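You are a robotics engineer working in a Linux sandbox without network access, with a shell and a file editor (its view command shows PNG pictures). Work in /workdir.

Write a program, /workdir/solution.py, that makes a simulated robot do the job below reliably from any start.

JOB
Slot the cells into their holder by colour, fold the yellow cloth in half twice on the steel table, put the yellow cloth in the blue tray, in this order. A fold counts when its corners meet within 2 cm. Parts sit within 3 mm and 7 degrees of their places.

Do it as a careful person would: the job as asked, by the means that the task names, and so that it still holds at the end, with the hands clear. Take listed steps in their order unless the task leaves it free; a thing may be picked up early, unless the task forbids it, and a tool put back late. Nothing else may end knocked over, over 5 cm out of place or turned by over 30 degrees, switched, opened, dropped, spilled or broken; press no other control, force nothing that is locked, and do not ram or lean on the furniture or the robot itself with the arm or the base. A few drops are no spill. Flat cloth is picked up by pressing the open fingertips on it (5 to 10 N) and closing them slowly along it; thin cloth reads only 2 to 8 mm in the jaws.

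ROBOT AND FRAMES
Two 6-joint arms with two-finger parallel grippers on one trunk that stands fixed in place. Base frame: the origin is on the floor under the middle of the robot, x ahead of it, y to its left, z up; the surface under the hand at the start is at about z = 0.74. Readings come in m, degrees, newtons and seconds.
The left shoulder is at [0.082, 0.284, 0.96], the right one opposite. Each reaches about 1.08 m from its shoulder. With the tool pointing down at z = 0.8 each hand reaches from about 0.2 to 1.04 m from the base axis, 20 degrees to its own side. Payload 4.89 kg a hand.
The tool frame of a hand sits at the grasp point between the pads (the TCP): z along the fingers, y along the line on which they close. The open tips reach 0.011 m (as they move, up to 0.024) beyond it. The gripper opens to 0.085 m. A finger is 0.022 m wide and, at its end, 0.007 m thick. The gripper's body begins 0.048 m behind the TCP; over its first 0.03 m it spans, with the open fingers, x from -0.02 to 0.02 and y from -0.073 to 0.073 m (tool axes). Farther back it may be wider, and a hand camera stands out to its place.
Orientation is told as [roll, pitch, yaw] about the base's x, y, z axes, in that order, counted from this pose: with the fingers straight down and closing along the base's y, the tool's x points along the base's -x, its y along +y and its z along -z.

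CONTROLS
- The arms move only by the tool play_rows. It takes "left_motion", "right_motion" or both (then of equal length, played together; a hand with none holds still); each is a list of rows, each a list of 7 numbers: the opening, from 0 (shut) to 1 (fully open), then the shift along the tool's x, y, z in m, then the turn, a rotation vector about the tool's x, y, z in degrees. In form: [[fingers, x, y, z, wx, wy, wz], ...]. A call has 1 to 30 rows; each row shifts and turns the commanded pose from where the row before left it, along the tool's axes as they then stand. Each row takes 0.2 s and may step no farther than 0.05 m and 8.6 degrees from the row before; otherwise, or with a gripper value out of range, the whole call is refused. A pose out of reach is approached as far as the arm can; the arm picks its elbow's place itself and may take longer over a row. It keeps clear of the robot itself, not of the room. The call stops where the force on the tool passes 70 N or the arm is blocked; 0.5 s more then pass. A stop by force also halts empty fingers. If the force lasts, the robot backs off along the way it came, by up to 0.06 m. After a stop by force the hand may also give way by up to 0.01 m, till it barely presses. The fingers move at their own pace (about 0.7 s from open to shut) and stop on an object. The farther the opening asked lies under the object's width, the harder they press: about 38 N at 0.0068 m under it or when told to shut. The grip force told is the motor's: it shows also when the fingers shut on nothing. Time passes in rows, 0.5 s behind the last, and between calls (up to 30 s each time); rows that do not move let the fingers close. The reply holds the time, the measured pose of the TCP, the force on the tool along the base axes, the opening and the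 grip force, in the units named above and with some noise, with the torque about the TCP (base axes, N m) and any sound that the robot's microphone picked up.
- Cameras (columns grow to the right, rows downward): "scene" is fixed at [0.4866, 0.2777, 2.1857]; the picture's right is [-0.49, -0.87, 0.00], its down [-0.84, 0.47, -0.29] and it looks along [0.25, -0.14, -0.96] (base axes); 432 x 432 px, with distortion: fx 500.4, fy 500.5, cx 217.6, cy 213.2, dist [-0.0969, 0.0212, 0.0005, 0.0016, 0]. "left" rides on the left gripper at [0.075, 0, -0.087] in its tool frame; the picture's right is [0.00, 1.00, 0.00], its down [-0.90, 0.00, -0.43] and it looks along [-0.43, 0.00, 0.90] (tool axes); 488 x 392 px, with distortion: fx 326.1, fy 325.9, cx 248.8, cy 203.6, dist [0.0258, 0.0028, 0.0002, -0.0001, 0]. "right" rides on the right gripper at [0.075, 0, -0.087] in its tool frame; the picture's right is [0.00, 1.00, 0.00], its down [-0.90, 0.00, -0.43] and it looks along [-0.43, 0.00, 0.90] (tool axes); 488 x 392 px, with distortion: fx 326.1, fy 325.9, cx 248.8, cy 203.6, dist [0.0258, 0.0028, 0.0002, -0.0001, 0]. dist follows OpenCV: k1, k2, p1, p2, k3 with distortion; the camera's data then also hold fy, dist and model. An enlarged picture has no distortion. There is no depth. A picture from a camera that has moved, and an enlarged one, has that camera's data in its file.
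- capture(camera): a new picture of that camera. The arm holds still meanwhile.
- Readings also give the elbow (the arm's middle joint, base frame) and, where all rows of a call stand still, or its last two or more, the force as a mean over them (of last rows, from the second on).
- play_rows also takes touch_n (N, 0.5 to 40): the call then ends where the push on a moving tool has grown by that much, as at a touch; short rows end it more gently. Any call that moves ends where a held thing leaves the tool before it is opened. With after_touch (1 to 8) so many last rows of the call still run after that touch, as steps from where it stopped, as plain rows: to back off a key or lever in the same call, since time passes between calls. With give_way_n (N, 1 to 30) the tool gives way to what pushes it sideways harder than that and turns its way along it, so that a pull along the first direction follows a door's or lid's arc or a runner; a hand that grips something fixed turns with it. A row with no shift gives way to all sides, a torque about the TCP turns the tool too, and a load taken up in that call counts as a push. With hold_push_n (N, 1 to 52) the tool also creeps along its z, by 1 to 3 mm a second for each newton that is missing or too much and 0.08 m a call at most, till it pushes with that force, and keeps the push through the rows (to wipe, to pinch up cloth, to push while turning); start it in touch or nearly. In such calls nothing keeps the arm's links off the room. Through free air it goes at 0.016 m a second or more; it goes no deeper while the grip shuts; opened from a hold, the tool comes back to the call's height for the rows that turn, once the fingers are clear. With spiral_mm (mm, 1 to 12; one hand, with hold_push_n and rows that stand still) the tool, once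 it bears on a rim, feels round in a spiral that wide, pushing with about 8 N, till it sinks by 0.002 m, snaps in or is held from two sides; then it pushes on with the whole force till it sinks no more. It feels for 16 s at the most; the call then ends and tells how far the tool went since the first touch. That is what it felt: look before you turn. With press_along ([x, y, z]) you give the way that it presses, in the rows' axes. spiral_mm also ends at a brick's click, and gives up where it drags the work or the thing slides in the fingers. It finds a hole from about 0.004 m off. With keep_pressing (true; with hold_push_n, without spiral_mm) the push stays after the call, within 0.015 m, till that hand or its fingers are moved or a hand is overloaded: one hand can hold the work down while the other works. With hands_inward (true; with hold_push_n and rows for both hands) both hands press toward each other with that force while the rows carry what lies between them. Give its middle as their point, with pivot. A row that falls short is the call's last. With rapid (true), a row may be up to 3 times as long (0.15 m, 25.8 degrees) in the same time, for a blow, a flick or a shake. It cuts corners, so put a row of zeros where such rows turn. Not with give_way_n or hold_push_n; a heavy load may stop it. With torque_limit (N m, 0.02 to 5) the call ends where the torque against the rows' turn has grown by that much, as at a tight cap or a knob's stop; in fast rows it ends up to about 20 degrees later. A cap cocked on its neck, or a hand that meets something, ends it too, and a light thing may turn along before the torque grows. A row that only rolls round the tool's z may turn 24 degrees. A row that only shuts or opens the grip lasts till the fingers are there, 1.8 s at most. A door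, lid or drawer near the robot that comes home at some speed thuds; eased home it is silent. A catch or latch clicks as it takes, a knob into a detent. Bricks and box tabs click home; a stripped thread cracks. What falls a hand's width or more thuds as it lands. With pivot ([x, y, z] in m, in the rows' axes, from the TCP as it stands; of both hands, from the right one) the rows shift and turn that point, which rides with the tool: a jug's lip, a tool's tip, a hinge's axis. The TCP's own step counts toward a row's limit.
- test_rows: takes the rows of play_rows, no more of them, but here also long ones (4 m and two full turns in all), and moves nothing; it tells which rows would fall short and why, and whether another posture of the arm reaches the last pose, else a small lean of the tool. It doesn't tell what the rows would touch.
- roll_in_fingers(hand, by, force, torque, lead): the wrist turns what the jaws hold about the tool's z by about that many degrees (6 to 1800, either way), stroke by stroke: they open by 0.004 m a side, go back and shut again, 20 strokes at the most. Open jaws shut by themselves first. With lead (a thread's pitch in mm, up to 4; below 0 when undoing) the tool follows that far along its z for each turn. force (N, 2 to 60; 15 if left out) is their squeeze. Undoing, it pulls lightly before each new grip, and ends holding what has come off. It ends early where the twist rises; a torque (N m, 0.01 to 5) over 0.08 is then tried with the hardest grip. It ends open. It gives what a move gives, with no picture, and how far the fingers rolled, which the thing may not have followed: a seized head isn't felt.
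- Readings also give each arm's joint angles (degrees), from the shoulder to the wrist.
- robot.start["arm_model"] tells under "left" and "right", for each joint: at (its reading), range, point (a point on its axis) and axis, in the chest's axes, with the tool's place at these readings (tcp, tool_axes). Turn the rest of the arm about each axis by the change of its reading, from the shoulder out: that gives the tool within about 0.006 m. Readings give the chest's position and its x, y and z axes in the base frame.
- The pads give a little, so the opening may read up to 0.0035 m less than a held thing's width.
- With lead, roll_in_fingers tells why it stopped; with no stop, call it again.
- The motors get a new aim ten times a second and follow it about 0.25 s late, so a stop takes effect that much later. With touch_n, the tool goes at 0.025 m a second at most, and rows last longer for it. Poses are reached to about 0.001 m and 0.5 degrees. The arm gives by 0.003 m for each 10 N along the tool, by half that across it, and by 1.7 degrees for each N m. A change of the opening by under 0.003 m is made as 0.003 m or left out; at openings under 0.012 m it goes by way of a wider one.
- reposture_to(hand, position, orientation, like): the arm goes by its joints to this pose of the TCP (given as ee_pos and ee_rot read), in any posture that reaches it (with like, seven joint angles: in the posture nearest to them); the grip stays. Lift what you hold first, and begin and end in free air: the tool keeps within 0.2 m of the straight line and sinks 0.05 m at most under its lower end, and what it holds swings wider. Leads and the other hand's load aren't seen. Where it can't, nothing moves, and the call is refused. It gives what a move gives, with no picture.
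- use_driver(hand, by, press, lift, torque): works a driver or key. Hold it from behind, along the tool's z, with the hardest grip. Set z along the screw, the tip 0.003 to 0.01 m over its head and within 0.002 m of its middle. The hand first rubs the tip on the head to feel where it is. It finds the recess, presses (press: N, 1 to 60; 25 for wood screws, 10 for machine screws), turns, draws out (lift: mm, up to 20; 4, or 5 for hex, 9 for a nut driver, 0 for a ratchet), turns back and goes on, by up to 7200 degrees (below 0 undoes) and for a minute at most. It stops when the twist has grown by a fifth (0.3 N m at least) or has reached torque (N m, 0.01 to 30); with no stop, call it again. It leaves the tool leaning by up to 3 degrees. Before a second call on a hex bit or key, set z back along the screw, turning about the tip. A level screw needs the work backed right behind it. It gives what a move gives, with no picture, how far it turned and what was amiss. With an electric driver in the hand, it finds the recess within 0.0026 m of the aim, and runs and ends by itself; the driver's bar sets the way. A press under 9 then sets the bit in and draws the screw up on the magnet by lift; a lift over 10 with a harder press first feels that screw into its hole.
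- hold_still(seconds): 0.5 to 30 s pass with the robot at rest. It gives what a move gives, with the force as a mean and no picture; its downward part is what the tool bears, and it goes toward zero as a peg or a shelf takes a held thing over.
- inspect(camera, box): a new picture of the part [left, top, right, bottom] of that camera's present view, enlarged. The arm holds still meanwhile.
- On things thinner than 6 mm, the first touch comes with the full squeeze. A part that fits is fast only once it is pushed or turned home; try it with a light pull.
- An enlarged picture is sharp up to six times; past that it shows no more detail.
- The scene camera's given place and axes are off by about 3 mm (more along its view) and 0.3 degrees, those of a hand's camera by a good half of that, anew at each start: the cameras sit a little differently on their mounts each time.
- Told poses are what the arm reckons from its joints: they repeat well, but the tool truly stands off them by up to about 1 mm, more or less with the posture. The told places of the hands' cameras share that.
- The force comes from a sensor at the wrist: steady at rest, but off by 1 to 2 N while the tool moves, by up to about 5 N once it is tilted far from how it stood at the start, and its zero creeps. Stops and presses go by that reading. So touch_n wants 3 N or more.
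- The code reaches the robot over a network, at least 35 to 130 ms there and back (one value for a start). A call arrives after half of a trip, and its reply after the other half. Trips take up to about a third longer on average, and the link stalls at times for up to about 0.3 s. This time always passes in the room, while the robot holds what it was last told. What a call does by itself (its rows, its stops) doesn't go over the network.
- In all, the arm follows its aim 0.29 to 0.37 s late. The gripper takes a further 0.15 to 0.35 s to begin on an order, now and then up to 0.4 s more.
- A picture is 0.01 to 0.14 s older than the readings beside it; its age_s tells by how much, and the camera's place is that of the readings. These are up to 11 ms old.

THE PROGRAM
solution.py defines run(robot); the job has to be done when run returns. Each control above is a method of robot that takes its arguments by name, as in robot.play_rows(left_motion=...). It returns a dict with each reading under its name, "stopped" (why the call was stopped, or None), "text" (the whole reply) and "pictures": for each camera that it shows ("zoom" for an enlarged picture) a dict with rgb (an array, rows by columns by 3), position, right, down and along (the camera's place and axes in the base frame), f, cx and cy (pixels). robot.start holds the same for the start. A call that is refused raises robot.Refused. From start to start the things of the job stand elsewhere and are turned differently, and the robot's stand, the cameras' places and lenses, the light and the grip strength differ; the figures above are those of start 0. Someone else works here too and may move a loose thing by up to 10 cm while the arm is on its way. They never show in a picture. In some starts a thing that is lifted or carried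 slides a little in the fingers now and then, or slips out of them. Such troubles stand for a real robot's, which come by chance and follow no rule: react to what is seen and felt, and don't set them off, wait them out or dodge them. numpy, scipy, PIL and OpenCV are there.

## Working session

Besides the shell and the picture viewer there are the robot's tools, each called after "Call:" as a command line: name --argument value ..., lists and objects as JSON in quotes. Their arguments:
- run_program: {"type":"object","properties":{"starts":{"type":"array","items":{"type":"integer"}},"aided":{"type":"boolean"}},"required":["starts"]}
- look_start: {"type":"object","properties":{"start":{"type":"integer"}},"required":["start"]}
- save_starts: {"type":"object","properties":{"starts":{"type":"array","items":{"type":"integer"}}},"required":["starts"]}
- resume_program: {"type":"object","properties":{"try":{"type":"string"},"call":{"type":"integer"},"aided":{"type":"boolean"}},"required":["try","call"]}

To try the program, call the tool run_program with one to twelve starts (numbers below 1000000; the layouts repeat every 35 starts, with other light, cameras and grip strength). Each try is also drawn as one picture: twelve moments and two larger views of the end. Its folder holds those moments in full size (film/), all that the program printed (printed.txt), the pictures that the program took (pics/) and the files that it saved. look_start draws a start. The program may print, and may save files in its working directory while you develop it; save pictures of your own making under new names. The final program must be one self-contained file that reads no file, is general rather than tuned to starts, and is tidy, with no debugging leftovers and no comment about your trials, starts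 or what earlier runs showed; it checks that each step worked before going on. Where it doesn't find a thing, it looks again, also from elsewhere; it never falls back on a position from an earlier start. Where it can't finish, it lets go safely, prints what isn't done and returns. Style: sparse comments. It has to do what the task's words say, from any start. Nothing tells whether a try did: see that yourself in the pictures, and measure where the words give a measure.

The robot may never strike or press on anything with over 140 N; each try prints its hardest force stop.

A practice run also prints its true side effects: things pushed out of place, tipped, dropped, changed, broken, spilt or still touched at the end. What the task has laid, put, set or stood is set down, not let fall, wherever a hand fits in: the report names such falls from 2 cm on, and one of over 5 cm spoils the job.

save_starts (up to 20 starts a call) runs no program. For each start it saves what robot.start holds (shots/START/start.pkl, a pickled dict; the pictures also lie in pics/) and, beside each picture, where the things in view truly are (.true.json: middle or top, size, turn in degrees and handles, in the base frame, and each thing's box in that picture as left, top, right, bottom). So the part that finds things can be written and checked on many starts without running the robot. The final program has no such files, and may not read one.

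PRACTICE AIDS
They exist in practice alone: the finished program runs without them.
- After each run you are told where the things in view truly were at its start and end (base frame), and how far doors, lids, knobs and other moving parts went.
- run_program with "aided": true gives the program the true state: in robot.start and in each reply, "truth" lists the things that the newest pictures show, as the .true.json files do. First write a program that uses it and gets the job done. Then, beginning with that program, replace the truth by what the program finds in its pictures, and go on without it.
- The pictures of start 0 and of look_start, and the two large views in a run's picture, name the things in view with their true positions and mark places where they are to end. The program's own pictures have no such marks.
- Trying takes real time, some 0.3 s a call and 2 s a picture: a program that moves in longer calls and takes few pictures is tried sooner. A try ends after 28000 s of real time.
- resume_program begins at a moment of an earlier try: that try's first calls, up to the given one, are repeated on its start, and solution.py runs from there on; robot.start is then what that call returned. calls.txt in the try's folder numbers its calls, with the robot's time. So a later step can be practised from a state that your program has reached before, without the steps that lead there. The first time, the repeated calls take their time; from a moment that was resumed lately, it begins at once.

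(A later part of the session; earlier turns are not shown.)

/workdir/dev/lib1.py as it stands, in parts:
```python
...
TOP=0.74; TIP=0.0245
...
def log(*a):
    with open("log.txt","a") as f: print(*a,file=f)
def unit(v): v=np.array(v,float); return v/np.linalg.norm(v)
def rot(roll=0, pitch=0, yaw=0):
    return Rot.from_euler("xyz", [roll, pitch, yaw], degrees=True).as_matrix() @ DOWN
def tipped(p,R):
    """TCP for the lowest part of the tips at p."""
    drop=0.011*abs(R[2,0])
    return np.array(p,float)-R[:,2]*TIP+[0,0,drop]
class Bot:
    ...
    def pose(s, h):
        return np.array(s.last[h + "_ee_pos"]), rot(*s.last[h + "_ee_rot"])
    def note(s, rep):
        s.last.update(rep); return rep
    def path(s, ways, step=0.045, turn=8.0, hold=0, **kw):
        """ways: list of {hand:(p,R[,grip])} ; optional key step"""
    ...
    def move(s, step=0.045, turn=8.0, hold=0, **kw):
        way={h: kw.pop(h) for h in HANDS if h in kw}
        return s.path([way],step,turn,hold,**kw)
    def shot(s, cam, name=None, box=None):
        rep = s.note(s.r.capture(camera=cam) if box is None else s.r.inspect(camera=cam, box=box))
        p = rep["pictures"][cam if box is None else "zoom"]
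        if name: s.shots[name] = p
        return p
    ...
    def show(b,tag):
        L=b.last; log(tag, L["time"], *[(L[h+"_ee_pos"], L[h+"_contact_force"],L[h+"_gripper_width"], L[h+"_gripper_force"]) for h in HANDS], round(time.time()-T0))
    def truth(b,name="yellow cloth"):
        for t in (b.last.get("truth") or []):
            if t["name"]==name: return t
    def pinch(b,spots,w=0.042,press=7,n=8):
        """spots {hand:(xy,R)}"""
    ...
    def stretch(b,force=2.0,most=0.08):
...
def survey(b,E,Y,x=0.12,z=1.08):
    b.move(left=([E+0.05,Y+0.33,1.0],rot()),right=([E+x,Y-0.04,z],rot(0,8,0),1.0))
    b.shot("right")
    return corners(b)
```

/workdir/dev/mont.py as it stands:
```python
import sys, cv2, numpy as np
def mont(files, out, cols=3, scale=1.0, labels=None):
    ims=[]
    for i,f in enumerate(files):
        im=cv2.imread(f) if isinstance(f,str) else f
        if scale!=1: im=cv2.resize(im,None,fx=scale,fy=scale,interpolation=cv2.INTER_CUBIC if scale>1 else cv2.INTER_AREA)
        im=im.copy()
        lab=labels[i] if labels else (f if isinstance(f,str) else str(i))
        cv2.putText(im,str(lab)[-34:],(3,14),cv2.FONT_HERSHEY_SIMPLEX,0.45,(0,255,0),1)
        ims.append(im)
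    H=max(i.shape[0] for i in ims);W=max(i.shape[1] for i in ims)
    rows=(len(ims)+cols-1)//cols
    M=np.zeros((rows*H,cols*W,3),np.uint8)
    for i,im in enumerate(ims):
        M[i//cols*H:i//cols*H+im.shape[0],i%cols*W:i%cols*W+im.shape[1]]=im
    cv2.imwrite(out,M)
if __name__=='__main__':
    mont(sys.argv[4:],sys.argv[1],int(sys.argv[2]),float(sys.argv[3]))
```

Call:
run_program --starts '[1,9,11,22,8]' --aided true

```text
start 1: the program ran to its end; ended at 118 s after 39 calls; force stops 0; side effects: none; picture: runs/008_start1/film.png
truly, at the start (base frame, m): red reference cell middle [0.859, 0.511, 0.764], turned 95.0 degrees; orange reference cell middle [0.67, 0.192, 0.764], turned 160.0 degrees; yellow reference cell middle [0.74, 0.27, 0.764], turned -51.0 degrees; green reference cell middle [0.722, 0.491, 0.764], turned -72.0 degrees; blue reference cell middle [0.627, 0.205, 0.764], turned 122.0 degrees; purple reference cell middle [0.672, 0.29, 0.764], turned 136.0 degrees; pink reference cell middle [0.86, 0.135, 0.764], turned -57.0 degrees; white reference cell middle [0.689, 0.461, 0.764], turned 90.0 degrees; black reference cell middle [0.633, 0.253, 0.764], turned 58.0 degrees; yellow cloth middle [0.759, -0.023, 0.758], its own corners [[0.753, 0.042, 0.742], [0.835, -0.063, 0.741], [0.778, -0.127, 0.741], [0.608, 0.02, 0.741]], 31% lying open; steel table top [0.974, -0.01, 0.74], turned -90.0 degrees; cel tray top [0.79, -0.35, 0.744], turned -90.0 degrees; wooden cell holder middle [0.86, 0.3, 0.753], turned -90.0 degrees; blue tray middle [0.79, -0.35, 0.751], turned -90.0 degrees
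truly, at the end (base frame, m): red reference cell middle [0.859, 0.511, 0.764], turned 95.0 degrees; pink reference cell middle [0.86, 0.135, 0.764], turned -57.0 degrees; yellow cloth middle [0.792, -0.342, 0.761], its own corners [[0.75, -0.388, 0.746], [0.748, -0.397, 0.745], [0.752, -0.241, 0.752], [0.685, -0.36, 0.745]], 24% lying open; steel table top [0.974, -0.01, 0.74], turned -90.0 degrees; blue tray middle [0.79, -0.35, 0.751], turned -90.0 degrees; wooden cell holder middle [0.86, 0.3, 0.753], turned -90.0 degrees
gap [ 0.008 -0.003 -0.001] [ 0.004 -0.003  0.   ]
inset 0.014 w 0.055
gap2 0.1338 [[0.635, -0.143, 0.741], [0.632, -0.082, 0.751], [0.572, -0.025, 0.741], [0.579, -0.044, 0.743]]
gap3 0.1562 [[-0.04, -0.038, 0.746], [-0.042, -0.047, 0.745], [-0.038, 0.109, 0.752], [-0.105, -0.01, 0.745]]

start 9: the program ran to its end; ended at 102 s after 37 calls; force stops 0; side effects: none; picture: runs/008_start9/film.png
truly, at the start (base frame, m): red reference cell middle [0.762, 0.387, 0.764], turned 150.0 degrees; orange reference cell middle [0.721, 0.317, 0.764], turned -127.0 degrees; yellow reference cell middle [0.682, 0.049, 0.764], turned -44.0 degrees; green reference cell middle [0.611, 0.241, 0.764], turned -164.0 degrees; blue reference cell middle [0.653, 0.101, 0.764], turned -112.0 degrees; purple reference cell middle [0.737, 0.151, 0.764], turned 129.0 degrees; pink reference cell middle [0.768, 0.049, 0.764], turned 81.0 degrees; white reference cell middle [0.672, 0.185, 0.764], turned 38.0 degrees; grey reference cell middle [0.635, 0.168, 0.764], turned 136.0 degrees; black reference cell middle [0.707, 0.237, 0.764], turned -127.0 degrees; yellow cloth middle [0.75, -0.092, 0.758], its own corners [[0.778, -0.056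, 0.741], [0.801, -0.164, 0.741], [0.725, -0.211, 0.741], [0.64, 0.015, 0.742]], 31% lying open; steel table top [0.974, -0.11, 0.74], turned -90.0 degrees; cel tray top [0.79, -0.45, 0.744], turned -90.0 degrees; blue tray middle [0.79, -0.45, 0.751], turned -90.0 degrees; wooden cell holder middle [0.86, 0.2, 0.753], turned -90.0 degrees
truly, at the end (base frame, m): orange reference cell middle [0.721, 0.317, 0.764], turned -127.0 degrees; yellow reference cell middle [0.682, 0.049, 0.764], turned -44.0 degrees; green reference cell middle [0.611, 0.241, 0.764], turned -164.0 degrees; blue reference cell middle [0.653, 0.101, 0.764], turned -112.0 degrees; purple reference cell middle [0.737, 0.151, 0.764], turned 129.0 degrees; pink reference cell middle [0.768, 0.049, 0.764], turned 81.0 degrees; white reference cell middle [0.672, 0.185, 0.764], turned 38.0 degrees; grey reference cell middle [0.635, 0.168, 0.764], turned 136.0 degrees; black reference cell middle [0.707, 0.237, 0.764], turned -127.0 degrees; yellow cloth middle [0.813, -0.45, 0.749], its own corners [[0.76, -0.537, 0.754], [0.739, -0.52, 0.745], [0.734, -0.519, 0.746], [0.732, -0.512, 0.75]], 27% lying open; steel table top [0.974, -0.11, 0.74], turned -90.0 degrees; cel tray top [0.79, -0.45, 0.744], turned -90.0 degrees; blue tray middle [0.79, -0.45, 0.751], turned -90.0 degrees; wooden cell holder middle [0.86, 0.2, 0.753], turned -90.0 degrees
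gap [ 0.005 -0.005 -0.004] [ 0.005 -0.002 -0.002]
inset 0.006 w 0.055
gap2 0.0237 [[0.621, -0.23, 0.75], [0.637, -0.236, 0.741], [0.623, -0.226, 0.741], [0.621, -0.219, 0.745]]
gap3 0.0377 [[-0.03, -0.087, 0.754], [-0.051, -0.07, 0.745], [-0.056, -0.069, 0.746], [-0.058, -0.062, 0.75]]

start 11: the program ran to its end; ended at 107 s after 38 calls; force stops 0; side effects: none; picture: runs/008_start11/film.png
truly, at the start (base frame, m): red reference cell middle [0.801, 0.476, 0.764], turned 172.0 degrees; orange reference cell middle [0.693, 0.227, 0.764], turned -113.0 degrees; yellow reference cell middle [0.792, 0.177, 0.764], turned 60.0 degrees; green reference cell middle [0.667, 0.537, 0.764], turned 4.0 degrees; blue reference cell middle [0.679, 0.189, 0.764], turned 63.0 degrees; purple reference cell middle [0.784, 0.389, 0.764], turned -13.0 degrees; pink reference cell middle [0.831, 0.222, 0.764], turned 136.0 degrees; white reference cell middle [0.719, 0.462, 0.764], turned 177.0 degrees; grey reference cell middle [0.617, 0.285, 0.764], turned 158.0 degrees; black reference cell middle [0.722, 0.263, 0.764], turned -155.0 degrees; yellow cloth middle [0.753, -0.034, 0.758], its own corners [[0.757, 0.004, 0.741], [0.83, -0.068, 0.741], [0.763, -0.16, 0.741], [0.598, 0.015, 0.741]], 32% lying open; steel table top [0.974, 0.04, 0.74], turned -90.0 degrees; cel tray top [0.79, -0.3, 0.744], turned -90.0 degrees; wooden cell holder middle [0.86, 0.35, 0.753], turned -90.0 degrees; blue tray middle [0.79, -0.3, 0.751], turned -90.0 degrees
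truly, at the end (base frame, m): orange reference cell middle [0.693, 0.227, 0.764], turned -113.0 degrees; yellow reference cell middle [0.792, 0.177, 0.764], turned 60.0 degrees; blue reference cell middle [0.679, 0.189, 0.764], turned 63.0 degrees; pink reference cell middle [0.831, 0.222, 0.764], turned 136.0 degrees; grey reference cell middle [0.617, 0.285, 0.764], turned 158.0 degrees; black reference cell middle [0.722, 0.263, 0.764], turned -155.0 degrees; yellow cloth middle [0.702, 0.006, 0.745], its own corners [[0.64, -0.09, 0.743], [0.644, -0.086, 0.741], [0.595, -0.012, 0.742], [0.594, -0.008, 0.746]], 31% lying open; steel table top [0.974, 0.04, 0.74], turned -90.0 degrees; cel tray top [0.79, -0.3, 0.744], turned -90.0 degrees; blue tray middle [0.79, -0.3, 0.751], turned -90.0 degrees; wooden cell holder middle [0.86, 0.35, 0.753], turned -90.0 degrees
gap [ 0.007 -0.003 -0.001] [0.004 0.001 0.   ]
inset 0.014 w 0.042
gap2 0.0926 [[0.621, -0.088, 0.743], [0.628, -0.083, 0.741], [0.581, -0.008, 0.741], [0.58, -0.005, 0.746]]
gap3 0.0941 [[-0.15, 0.21, 0.743], [-0.146, 0.214, 0.741], [-0.195, 0.288, 0.742], [-0.196, 0.292, 0.746]]

start 22: the program ran to its end; ended at 103 s after 39 calls; force stops 0; side effects: none; picture: runs/008_start22/film.png
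truly, at the start (base frame, m): red reference cell middle [0.676, 0.312, 0.764], turned -23.0 degrees; orange reference cell middle [0.712, 0.326, 0.764], turned 180.0 degrees; yellow reference cell middle [0.634, 0.057, 0.764], turned 162.0 degrees; green reference cell middle [0.615, 0.319, 0.764], turned 74.0 degrees; blue reference cell middle [0.735, 0.098, 0.764], turned 173.0 degrees; purple reference cell middle [0.812, 0.331, 0.764], turned 47.0 degrees; pink reference cell middle [0.775, 0.238, 0.764], turned 105.0 degrees; white reference cell middle [0.665, 0.204, 0.764], turned -66.0 degrees; grey reference cell middle [0.729, 0.156, 0.764], turned -41.0 degrees; black reference cell middle [0.688, 0.174, 0.764], turned -7.0 degrees; yellow cloth middle [0.757, -0.149, 0.759], its own corners [[0.75, -0.098, 0.741], [0.844, -0.176, 0.741], [0.798, -0.243, 0.741], [0.607, -0.095, 0.741]], 31% lying open; steel table top [0.974, -0.11, 0.74], turned -90.0 degrees; cel tray top [0.79, -0.45, 0.744], turned -90.0 degrees
truly, at the end (base frame, m): yellow reference cell middle [0.634, 0.057, 0.764], turned 162.0 degrees; blue reference cell middle [0.735, 0.098, 0.764], turned 173.0 degrees; grey reference cell middle [0.729, 0.156, 0.764], turned -41.0 degrees; yellow cloth middle [0.809, -0.447, 0.754], its own corners [[0.751, -0.534, 0.745], [0.797, -0.45, 0.745], [0.768, -0.502, 0.745], [0.76, -0.486, 0.745]], 24% lying open; steel table top [0.974, -0.11, 0.74], turned -90.0 degrees; cel tray top [0.79, -0.45, 0.744], turned -90.0 degrees; blue tray middle [0.79, -0.45, 0.751], turned -90.0 degrees; wooden cell holder middle [0.86, 0.2, 0.753], turned -90.0 degrees
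gap [ 0.007 -0.002 -0.003] [ 0.005 -0.004  0.   ]
inset 0.014 w 0.042
gap2 0.013 [[0.62, -0.238, 0.749], [0.63, -0.236, 0.741], [0.628, -0.234, 0.742], [0.621, -0.232, 0.746]]
gap3 0.0958 [[-0.039, -0.084, 0.745], [0.007, 0.0, 0.745], [-0.022, -0.052, 0.745], [-0.03, -0.036, 0.745]]

start 8: the program ran to its end; ended at 112 s after 39 calls; force stops 0; side effects: none; picture: runs/008_start8/film.png
truly, at the start (base frame, m): red reference cell middle [0.803, 0.427, 0.764], turned 156.0 degrees; orange reference cell middle [0.752, 0.428, 0.764], turned -100.0 degrees; yellow reference cell middle [0.933, 0.158, 0.764], turned 152.0 degrees; green reference cell middle [0.764, 0.565, 0.764], turned -6.0 degrees; blue reference cell middle [0.773, 0.133, 0.764], turned -29.0 degrees; purple reference cell middle [0.715, 0.301, 0.764], turned -58.0 degrees; pink reference cell middle [0.709, 0.16, 0.764], turned -106.0 degrees; white reference cell middle [0.677, 0.289, 0.764], turned 68.0 degrees; grey reference cell middle [0.829, 0.229, 0.764], turned -24.0 degrees; black reference cell middle [0.739, 0.267, 0.764], turned -91.0 degrees; yellow cloth middle [0.805, -0.027, 0.758], its own corners [[0.823, 0.016, 0.741], [0.852, -0.103, 0.741], [0.755, -0.136, 0.741], [0.722, 0.098, 0.744]], 32% lying open; steel table top [1.024, -0.01, 0.74], turned -90.0 degrees; cel tray top [0.84, -0.35, 0.744], turned -90.0 degrees; wooden cell holder middle [0.91, 0.3, 0.753], turned -90.0 degrees
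truly, at the end (base frame, m): red reference cell middle [0.803, 0.427, 0.764], turned 156.0 degrees; orange reference cell middle [0.752, 0.428, 0.764], turned -100.0 degrees; yellow reference cell middle [0.933, 0.158, 0.764], turned 152.0 degrees; blue reference cell middle [0.773, 0.133, 0.764], turned -29.0 degrees; purple reference cell middle [0.715, 0.301, 0.764], turned -58.0 degrees; pink reference cell middle [0.709, 0.16, 0.764], turned -106.0 degrees; white reference cell middle [0.677, 0.289, 0.764], turned 68.0 degrees; grey reference cell middle [0.829, 0.229, 0.764], turned -24.0 degrees; black reference cell middle [0.739, 0.267, 0.764], turned -91.0 degrees; yellow cloth middle [0.852, -0.347, 0.751], its own corners [[0.771, -0.421, 0.755], [0.836, -0.394, 0.745], [0.826, -0.401, 0.745], [0.807, -0.39, 0.745]], 27% lying open; steel table top [1.024, -0.01, 0.74], turned -90.0 degrees; cel tray top [0.84, -0.35, 0.744], turned -90.0 degrees; blue tray middle [0.84, -0.35, 0.751], turned -90.0 degrees; wooden cell holder middle [0.91, 0.3, 0.753], turned -90.0 degrees
gap [ 0.006 -0.005 -0.004] [ 0.005  0.    -0.002]
inset 0.014 w 0.042
gap2 0.0168 [[0.669, -0.131, 0.752], [0.681, -0.127, 0.741], [0.678, -0.125, 0.743], [0.673, -0.125, 0.748]]
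gap3 0.0711 [[-0.069, -0.071, 0.755], [-0.004, -0.044, 0.745], [-0.014, -0.051, 0.745], [-0.033, -0.04, 0.745]]
```

```bash
cd /workdir; F=""; for s in 1 9 11 22 8; do P=runs/008_start$s/pics; F="$F $(ls $P/*.png | grep -v 000_ | grep -v scene | tail -5)"; echo == $s; sed -n '/^L/,$p' runs/008_start$s/log.txt | tail -n +7 | grep -v '^down' | cut -c1-170; done;  python3 dev/mont.py view/a.png 5 0.7 $F
```

```text
== 1
shut 76.0 ([0.7571, -0.0522, 0.7665], [-2.2, 0.9, 7.6], 0.0059, 2.4) ([0.6205, -0.0516, 0.7689], [1.9, 0.9, 7.8], 0.0028, 21.7) 294
up 78.6 ([0.7583, -0.0512, 0.9515], [-0.4, -0.1, -1.0], 0.0028, 21.7) ([0.6174, -0.0515, 0.9526], [-0.3, 0.1, 1.2], 0.0025, 21.7) 315
cloth [[0.597, -0.062, 0.8], [0.614, -0.065, 0.791], [0.675, -0.057, 0.741], [0.68, -0.051, 0.743]] open 0.1 top 0.941 {}
turned 81.8 ([0.5395, 0.0217, 0.9554], [1.1, -0.7, -0.9], 0.0028, 21.9) ([0.5402, -0.1207, 0.9561], [-0.8, 0.9, -0.7], 0.002, 21.9) 332
laid 85.5 ([0.7605, 0.0214, 0.7772], [-0.3, -0.4, -0.2], 0.0028, 21.9) ([0.7598, -0.12, 0.7768], [-1.7, 0.7, 0.6], 0.002, 21.6) 355
cloth [[0.635, -0.143, 0.741], [0.632, -0.082, 0.751], [0.572, -0.025, 0.741], [0.579, -0.044, 0.743]] open 0.31 top 0.778 {}
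shut 105.4 ([0.6287, 0.3198, 1.0007], [0.0, -0.4, 0.1], 0.0255, 0.1) ([0.7596, -0.0408, 0.7672], [0.5, 0.2, 7.3], 0.0064, 3.2) 431
up 108.0 ([0.6289, 0.3198, 1.0005], [0.2, -0.5, -0.2], 0.0255, 0.0) ([0.759, -0.0403, 0.9653], [0.4, 0.0, -0.1], 0.0025, 21.8) 449
cloth [[0.74, -0.074, 0.801], [0.781, -0.078, 0.772], [0.737, 0.015, 0.741], [0.706, 0.012, 0.747]] open 0.13 top 0.965 {}
laid 113.3 ([0.6288, 0.3198, 1.0005], [0.3, -0.1, -0.4], 0.0255, 0.0) ([0.8674, -0.3497, 0.7815], [-0.6, 0.0, 0.6], 0.0025, 22.1) 482
cloth [[0.75, -0.388, 0.746], [0.748, -0.397, 0.745], [0.752, -0.241, 0.752], [0.685, -0.36, 0.745]] open 0.24 top 0.8 {}
== 9
shut 63.5 ([0.7589, -0.1528, 0.7656], [-0.9, 0.7, 7.1], 0.0067, 5.6) ([0.6139, -0.153, 0.7677], [0.9, -0.5, 6.1], 0.0049, 4.7) 247
SHORT left 0.1292 time: 65.6 | left_ee_pos: [0.7577, -0.1511, 0.8262] | left_ee_rot: [-0.1, -5.0, 179.9] | left_contact_force: [-1.5, -0.1, 0.3] | left_ft_torque: [0.05, 
SHORT right 0.1036 time: 65.6 | left_ee_pos: [0.7577, -0.1511, 0.8262] | left_ee_rot: [-0.1, -5.0, 179.9] | left_contact_force: [-1.5, -0.1, 0.3] | left_ft_torque: [0.05,
up 65.6 ([0.7577, -0.1511, 0.8262], [-1.5, -0.1, 0.3], 0.0065, 5.1) ([0.6108, -0.1518, 0.8529], [1.6, 0.5, -1.3], 0.0027, 26.7) 265
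cloth [[0.589, -0.056, 0.743], [0.588, -0.237, 0.741], [0.594, -0.243, 0.741], [0.595, -0.061, 0.742]] open 0.32 top 0.848 {}
turned 69.5 ([0.5409, -0.0737, 0.9546], [0.1, -0.5, -0.5], 0.0059, 2.5) ([0.5399, -0.2244, 0.9564], [0.2, 1.0, -0.4], 0.0024, 26.7) 294
laid 73.3 ([0.76, -0.0762, 0.7778], [-0.8, 0.5, -0.3], 0.0059, 3.1) ([0.7591, -0.2248, 0.7769], [-0.9, -0.2, 0.0], 0.0027, 26.7) 321
cloth [[0.621, -0.23, 0.75], [0.637, -0.236, 0.741], [0.623, -0.226, 0.741], [0.621, -0.219, 0.745]] open 0.26 top 0.769 {}
shut 88.5 ([0.6306, 0.2196, 1.0021], [0.2, 0.1, -0.2], 0.0259, 0.0) ([0.7597, -0.154, 0.7677], [2.3, -0.1, 7.4], 0.0067, 23.8) 368
up 91.2 ([0.6308, 0.2195, 1.002], [-0.2, -0.1, -0.8], 0.0259, 0.1) ([0.7587, -0.1552, 0.9662], [-0.1, -0.1, -0.4], 0.0032, 27.0) 386
cloth [[0.719, -0.226, 0.833], [0.783, -0.221, 0.798], [0.775, -0.223, 0.801], [0.772, -0.217, 0.805]] open 0.07 top 0.967 {}
laid 96.5 ([0.6308, 0.2197, 1.002], [0.0, 0.0, -0.2], 0.0259, 0.1) ([0.866, -0.4494, 0.781], [0.0, 0.0, 3.0], 0.0032, 26.9) 419
cloth [[0.76, -0.537, 0.754], [0.739, -0.52, 0.745], [0.734, -0.519, 0.746], [0.732, -0.512, 0.75]] open 0.27 top 0.767 {}
== 11
shut 64.2 ([0.7583, -0.0023, 0.7658], [-1.0, -0.2, 7.1], 0.0034, 22.6) ([0.6219, -0.0031, 0.7682], [0.3, 0.5, 7.2], 0.0023, 23.4) 243
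up 67.0 ([0.759, -0.0006, 0.9512], [-1.7, 1.2, -0.2], 0.0034, 23.0) ([0.6201, -0.0025, 0.9524], [2.0, -0.5, 0.0], 0.0023, 22.9) 263
cloth [[0.608, -0.001, 0.786], [0.618, -0.012, 0.787], [0.681, -0.002, 0.749], [0.685, 0.004, 0.751]] open 0.09 top 0.944 {}
turned 70.4 ([0.54, 0.0693, 0.9565], [-1.0, -2.1, 0.0], 0.0034, 22.9) ([0.5391, -0.07, 0.9555], [1.0, 2.3, -0.1], 0.0023, 22.8) 293
laid 74.2 ([0.7588, 0.0698, 0.7754], [-1.0, -5.4, 1.1], 0.0034, 22.7) ([0.7598, -0.0708, 0.7774], [-0.2, 5.8, 0.7], 0.0023, 22.9) 331
cloth [[0.621, -0.088, 0.743], [0.628, -0.083, 0.741], [0.581, -0.008, 0.741], [0.58, -0.005, 0.746]] open 0.3 top 0.767 {}
shut 94.5 ([0.6308, 0.3704, 1.0002], [0.1, 0.3, -0.1], 0.0255, 0.1) ([0.7654, 0.0064, 0.7678], [1.2, 0.9, 6.9], 0.0084, 7.8) 410
stopped: stopped in row 5 (right hand): the held thing left the tool; the commanded pose is now the measured one
up 96.2 ([0.631, 0.3704, 1.0001], [0.1, 0.5, 0.1], 0.0255, 0.1) ([0.7631, 0.0071, 0.8382], [0.1, -0.1, -0.1], 0.0, 14.9) 420
cloth [[0.64, -0.09, 0.743], [0.644, -0.086, 0.741], [0.595, -0.012, 0.742], [0.594, -0.008, 0.746]] open 0.31 top 0.77 {}
laid 101.7 ([0.631, 0.3704, 1.0001], [-0.5, 0.2, 0.2], 0.0255, 0.2) ([0.8645, -0.3004, 0.7801], [0.8, 0.2, 0.5], 0.0, 14.9) 430
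cloth [[0.64, -0.09, 0.743], [0.644, -0.086, 0.741], [0.595, -0.012, 0.742], [0.594, -0.008, 0.746]] open 0.31 top 0.77 {}
== 22
shut 64.3 ([0.7569, -0.1497, 0.7652], [1.1, 0.1, 6.5], 0.0047, 6.6) ([0.6212, -0.1493, 0.7683], [1.6, 0.2, 7.5], 0.0047, 24.1) 256
SHORT left 0.1177 time: 66.2 | left_ee_pos: [0.7574, -0.1481, 0.8377] | left_ee_rot: [0.2, -5.3, 179.7] | left_contact_force: [-2.1, 0.2, 0.1] | left_ft_torque: [-0.01, 0
SHORT right 0.105 time: 66.2 | left_ee_pos: [0.7574, -0.1481, 0.8377] | left_ee_rot: [0.2, -5.3, 179.7] | left_contact_force: [-2.1, 0.2, 0.1] | left_ft_torque: [-0.01, 0
up 66.2 ([0.7574, -0.1481, 0.8377], [-2.1, 0.2, 0.1], 0.0047, 7.2) ([0.6175, -0.1494, 0.8515], [2.8, 0.2, -0.8], 0.0047, 23.5) 273
cloth [[0.597, -0.052, 0.743], [0.601, -0.244, 0.741], [0.606, -0.247, 0.741], [0.603, -0.053, 0.741]] open 0.32 top 0.841 {}
turned 70.0 ([0.5401, -0.0795, 0.9556], [-0.8, -1.9, 0.8], 0.0044, 6.4) ([0.5396, -0.2205, 0.9562], [0.7, 1.7, -0.3], 0.0044, 23.7) 302
laid 73.8 ([0.7592, -0.0812, 0.7765], [0.6, -0.8, 0.5], 0.0044, 6.5) ([0.7617, -0.2213, 0.7778], [-0.2, 0.7, 2.9], 0.0047, 24.2) 342
cloth [[0.62, -0.238, 0.749], [0.63, -0.236, 0.741], [0.628, -0.234, 0.742], [0.621, -0.232, 0.746]] open 0.26 top 0.756 {}
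shut 89.6 ([0.6309, 0.22, 1.0001], [0.2, 0.3, -0.2], 0.0255, 0.0) ([0.7635, -0.1618, 0.769], [2.3, 0.5, 7.8], 0.0081, 19.9) 401
up 92.2 ([0.6312, 0.2199, 0.9999], [0.4, 0.2, 0.1], 0.0255, 0.0) ([0.7606, -0.1625, 0.9653], [0.6, 0.1, -0.6], 0.0031, 8.2) 421
cloth [[0.781, -0.224, 0.815], [0.791, -0.209, 0.791], [0.785, -0.21, 0.79], [0.777, -0.204, 0.791]] open 0.07 top 0.959 {}
laid 97.5 ([0.6313, 0.2198, 0.9999], [0.6, 0.2, -0.1], 0.0255, 0.0) ([0.8662, -0.4493, 0.7799], [0.2, 0.3, -0.1], 0.0031, 8.2) 452
cloth [[0.751, -0.534, 0.745], [0.797, -0.45, 0.745], [0.768, -0.502, 0.745], [0.76, -0.486, 0.745]] open 0.24 top 0.78 {}
== 8
shut 69.0 ([0.8091, -0.0511, 0.766], [-0.1, 0.4, 7.0], 0.0064, 9.4) ([0.6719, -0.0502, 0.7675], [-0.7, -0.1, 7.9], 0.006, 6.7) 278
SHORT left 0.0538 time: 71.6 | left_ee_pos: [0.808, -0.0504, 0.9016] | left_ee_rot: [-0.2, -5.5, 179.7] | left_contact_force: [-3.6, 0.0, 1.1] | left_ft_torque: [0.03, 0.
SHORT right 0.0286 time: 71.6 | left_ee_pos: [0.808, -0.0504, 0.9016] | left_ee_rot: [-0.2, -5.5, 179.7] | left_contact_force: [-3.6, 0.0, 1.1] | left_ft_torque: [0.03, 0
up 71.6 ([0.808, -0.0504, 0.9016], [-3.6, 0.0, 1.1], 0.006, 8.6) ([0.6703, -0.0507, 0.9279], [3.8, 0.8, -2.2], 0.0048, 20.8) 301
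cloth [[0.634, -0.034, 0.765], [0.646, -0.087, 0.769], [0.642, -0.054, 0.761], [0.64, -0.049, 0.767]] open 0.07 top 0.918 {}
turned 75.0 ([0.5897, 0.0196, 0.9543], [-0.1, -2.0, 0.7], 0.0041, 20.9) ([0.5886, -0.1201, 0.9554], [0.1, 2.5, 0.1], 0.0048, 20.5) 328
laid 78.8 ([0.8111, 0.0204, 0.7779], [-0.3, -3.6, 1.7], 0.0043, 20.1) ([0.8106, -0.1199, 0.7776], [-1.5, 4.2, 2.5], 0.0048, 20.2) 356
cloth [[0.669, -0.131, 0.752], [0.681, -0.127, 0.741], [0.678, -0.125, 0.743], [0.673, -0.125, 0.748]] open 0.26 top 0.759 {}
shut 99.8 ([0.6804, 0.3197, 1.0006], [0.1, 0.4, -0.2], 0.0252, 0.0) ([0.8137, -0.0551, 0.7662], [1.2, -0.1, 6.7], 0.0076, 6.8) 462
up 102.4 ([0.6806, 0.3197, 1.0005], [0.2, 0.0, -0.1], 0.0252, 0.0) ([0.8105, -0.0553, 0.9654], [-0.4, -0.1, -1.0], 0.006, 3.4) 477
cloth [[0.817, -0.115, 0.799], [0.851, -0.102, 0.795], [0.842, -0.107, 0.793], [0.829, -0.098, 0.795]] open 0.07 top 0.956 {}
laid 107.6 ([0.6808, 0.3198, 1.0006], [0.1, 0.0, 0.5], 0.0252, 0.0) ([0.9156, -0.3495, 0.7806], [-0.3, 0.3, -0.3], 0.006, 3.6) 503
cloth [[0.771, -0.421, 0.755], [0.836, -0.394, 0.745], [0.826, -0.401, 0.745], [0.807, -0.39, 0.745]] open 0.27 top 0.767 {}
```

View /workdir/view/a.png

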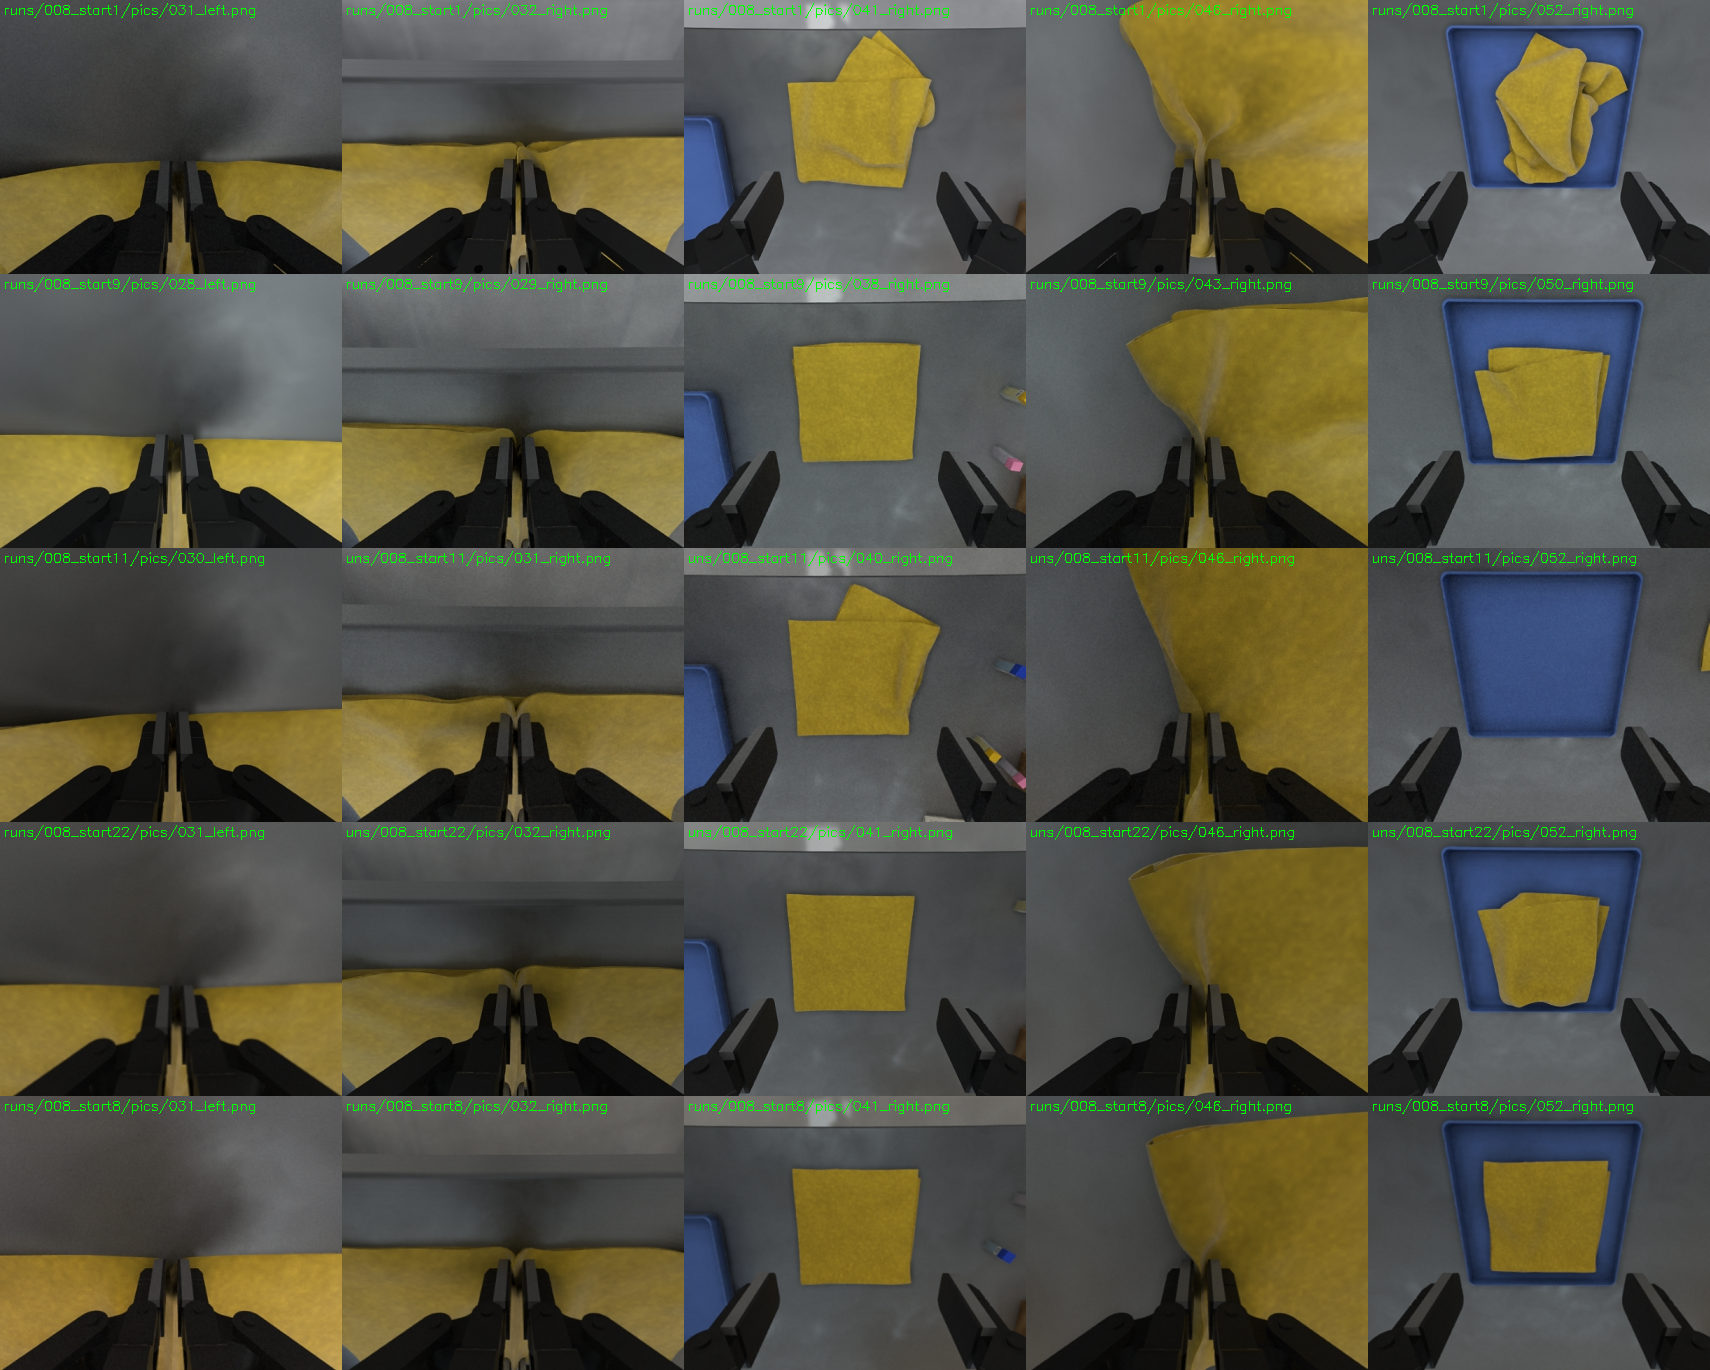

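```bash
cd /workdir; cat > dev/pre.py <<'E'
def lean(yaw,tilt):
    return rot(0,-tilt,yaw)
def gaps(C):
    D=np.linalg.norm(C[:,None]-C[None],axis=2); return round(D.max(),4)
def first_fold(b,xend=0.17):
    tray=b.truth("cel tray")["top"]; E=tray[0]-0.21; Y=tray[1]+0.34; y=Y-0.04
    t=b.truth(); C=np.array(t["own_corners"])[:,:2]; m=np.array(t["centre"][:2])
    pl=C[3]+0.028*unit(m-C[3]); pr=C[2]+0.025*unit(m-C[2]+[-0.03,0])
    e=pl-pr; yaw=np.degrees(np.arctan2(e[1],e[0]))-90
    R=rot(0,0,yaw)
    b.pinch({"left":(pl,R),"right":(pr,R)})
    b.path([dict(left=([*pl,0.85],R),right=([*pr,0.85],R),step=0.025),dict(left=([E+0.05,y+0.115,1.1],rot()),right=([E+0.05,y-0.115,1.1],rot()))],step=0.035); b.show("up")
    d=b.stretch()/2
    def both(x,z,R,d,R2=None,**k): return dict(left=(tipped([x,y+d,z],R),R),right=(tipped([x,y-d,z],R if R2 is None else R2),R if R2 is None else R2),**k)
    Rt=rot(0,-25,0)
    b.path([both(E-0.06,1.08,rot(),d),both(E-0.06,0.92,rot(),d),both(E+0.12,0.82,Rt,d,step=0.03),both(E+0.29,0.75,Rt,d,step=0.03)]); b.show("laid")
    b.path([dict(left=(None,None,0.4),right=(None,None,0.4),rows=3),both(E+0.29,0.85,Rt,d)])
    C=survey(b,E,Y)[:,:2]
    L=np.linalg.norm(C[0]-C[1]); log("L",L)
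    v=unit(C[0]-C[1]); u=np.array([v[1],-v[0]])
    pl=C[0]+u*L/2-v*0.016; pr=C[1]+u*L/2+v*0.016
    yaw=np.degrees(np.arctan2(u[1],u[0]))
    Rl=rot(0,0,yaw-90); Rr=rot(0,0,yaw+90)
    b.move(left=([pl[0],pl[1],0.9],Rl,0.5),right=([pr[0],pr[1],0.9],Rr,0.5))
    b.pinch({"left":(pl,Rl),"right":(pr,Rr)})
    d=L/2-0.012
    Rl2,Rr2=rot(0,0,-90),rot(0,0,90)
    b.path([dict(left=([*pl,0.80],Rl),right=([*pr,0.80],Rr),step=0.015),dict(left=([*pl,0.95],Rl),right=([*pr,0.95],Rr),step=0.03),both(E-0.04,0.93,Rl2,d,Rr2)],step=0.035); b.show("up")
    b.path([both(E-0.04,0.84,Rl2,d,Rr2),both(E+0.08,0.78,Rl2,d,Rr2),both(E+xend,0.748,Rl2,d,Rr2)],step=0.025); b.show("laid")
    b.path([dict(left=(None,None,0.25),right=(None,None,0.25),rows=3),both(E+xend,0.85,Rl2,d,Rr2,step=0.03)])
    C=survey(b,E,Y,0.1,0.98)
    return tray,E,Y,y,C,int(round(m[0]*1000))
E
cat > dev/e6.py <<'E'
def run(robot):
    b = Bot(robot)
    tray,E,Y,y,C,var=first_fold(b)
    rng=np.random.default_rng(var)
    x0=C[:,0].mean()
    for yo in [0,0.09,-0.09,0.045,-0.045,0.12,-0.12,0.0]:
        press=rng.choice([3,7,14]); tilt=rng.choice([0,15]); n=rng.choice([3,8]); w=rng.choice([0.035,0.055]); inset=rng.choice([0.008,0.022])
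        R=lean(0,tilt); xy=[x0+inset,y+yo]; g=w/0.085; h="right"
        b.path([{h:(tipped([*xy,TOP+0.035],R),R,g)},{h:(tipped([*xy,TOP+0.003],R),R,g),"step":0.02}])
        t0=b.last["time"]
        rows=[[float(x),0,0,0,0,0,0] for x in [g,*np.linspace(g,0.17,n+1)[1:],0,0]]
        b.note(b.r.play_rows(right_motion=rows,hold_push_n=float(press))); b.grip[h]=0
        r1=(b.last["right_gripper_width"],b.last["right_gripper_force"],round(b.last["time"]-t0,1))
        p=b.pose(h)[0]
        b.move(right=(p+[0,0,0.004],None),hold=2)
        r2=(b.last["right_gripper_width"],b.last["right_gripper_force"]); r3=None
        if r2[1]<15:
            b.note(b.r.play_rows(right_motion=[[0.14,0,0,0,0,0,0],[0,0,0,0,0,0,0],[0,0,0,0,0,0,0]]))
            r3=(b.last["right_gripper_width"],b.last["right_gripper_force"])
        b.shot("right")
        log("P",yo,"press",press,"tilt",tilt,"n",n,"w",w,"inset",inset,r1,r2,r3)
        b.path([{h:(p-[0,0,0.001],None)},{h:(None,None,g*0.5),"rows":2},{h:(None,None,g),"rows":2},{h:(p+[0,0,0.035],None)}])
    survey(b,E,Y,0.1,0.98)
E
cat dev/lib1.py dev/pre.py dev/e6.py > solution.py
```

```text
(no output)
```

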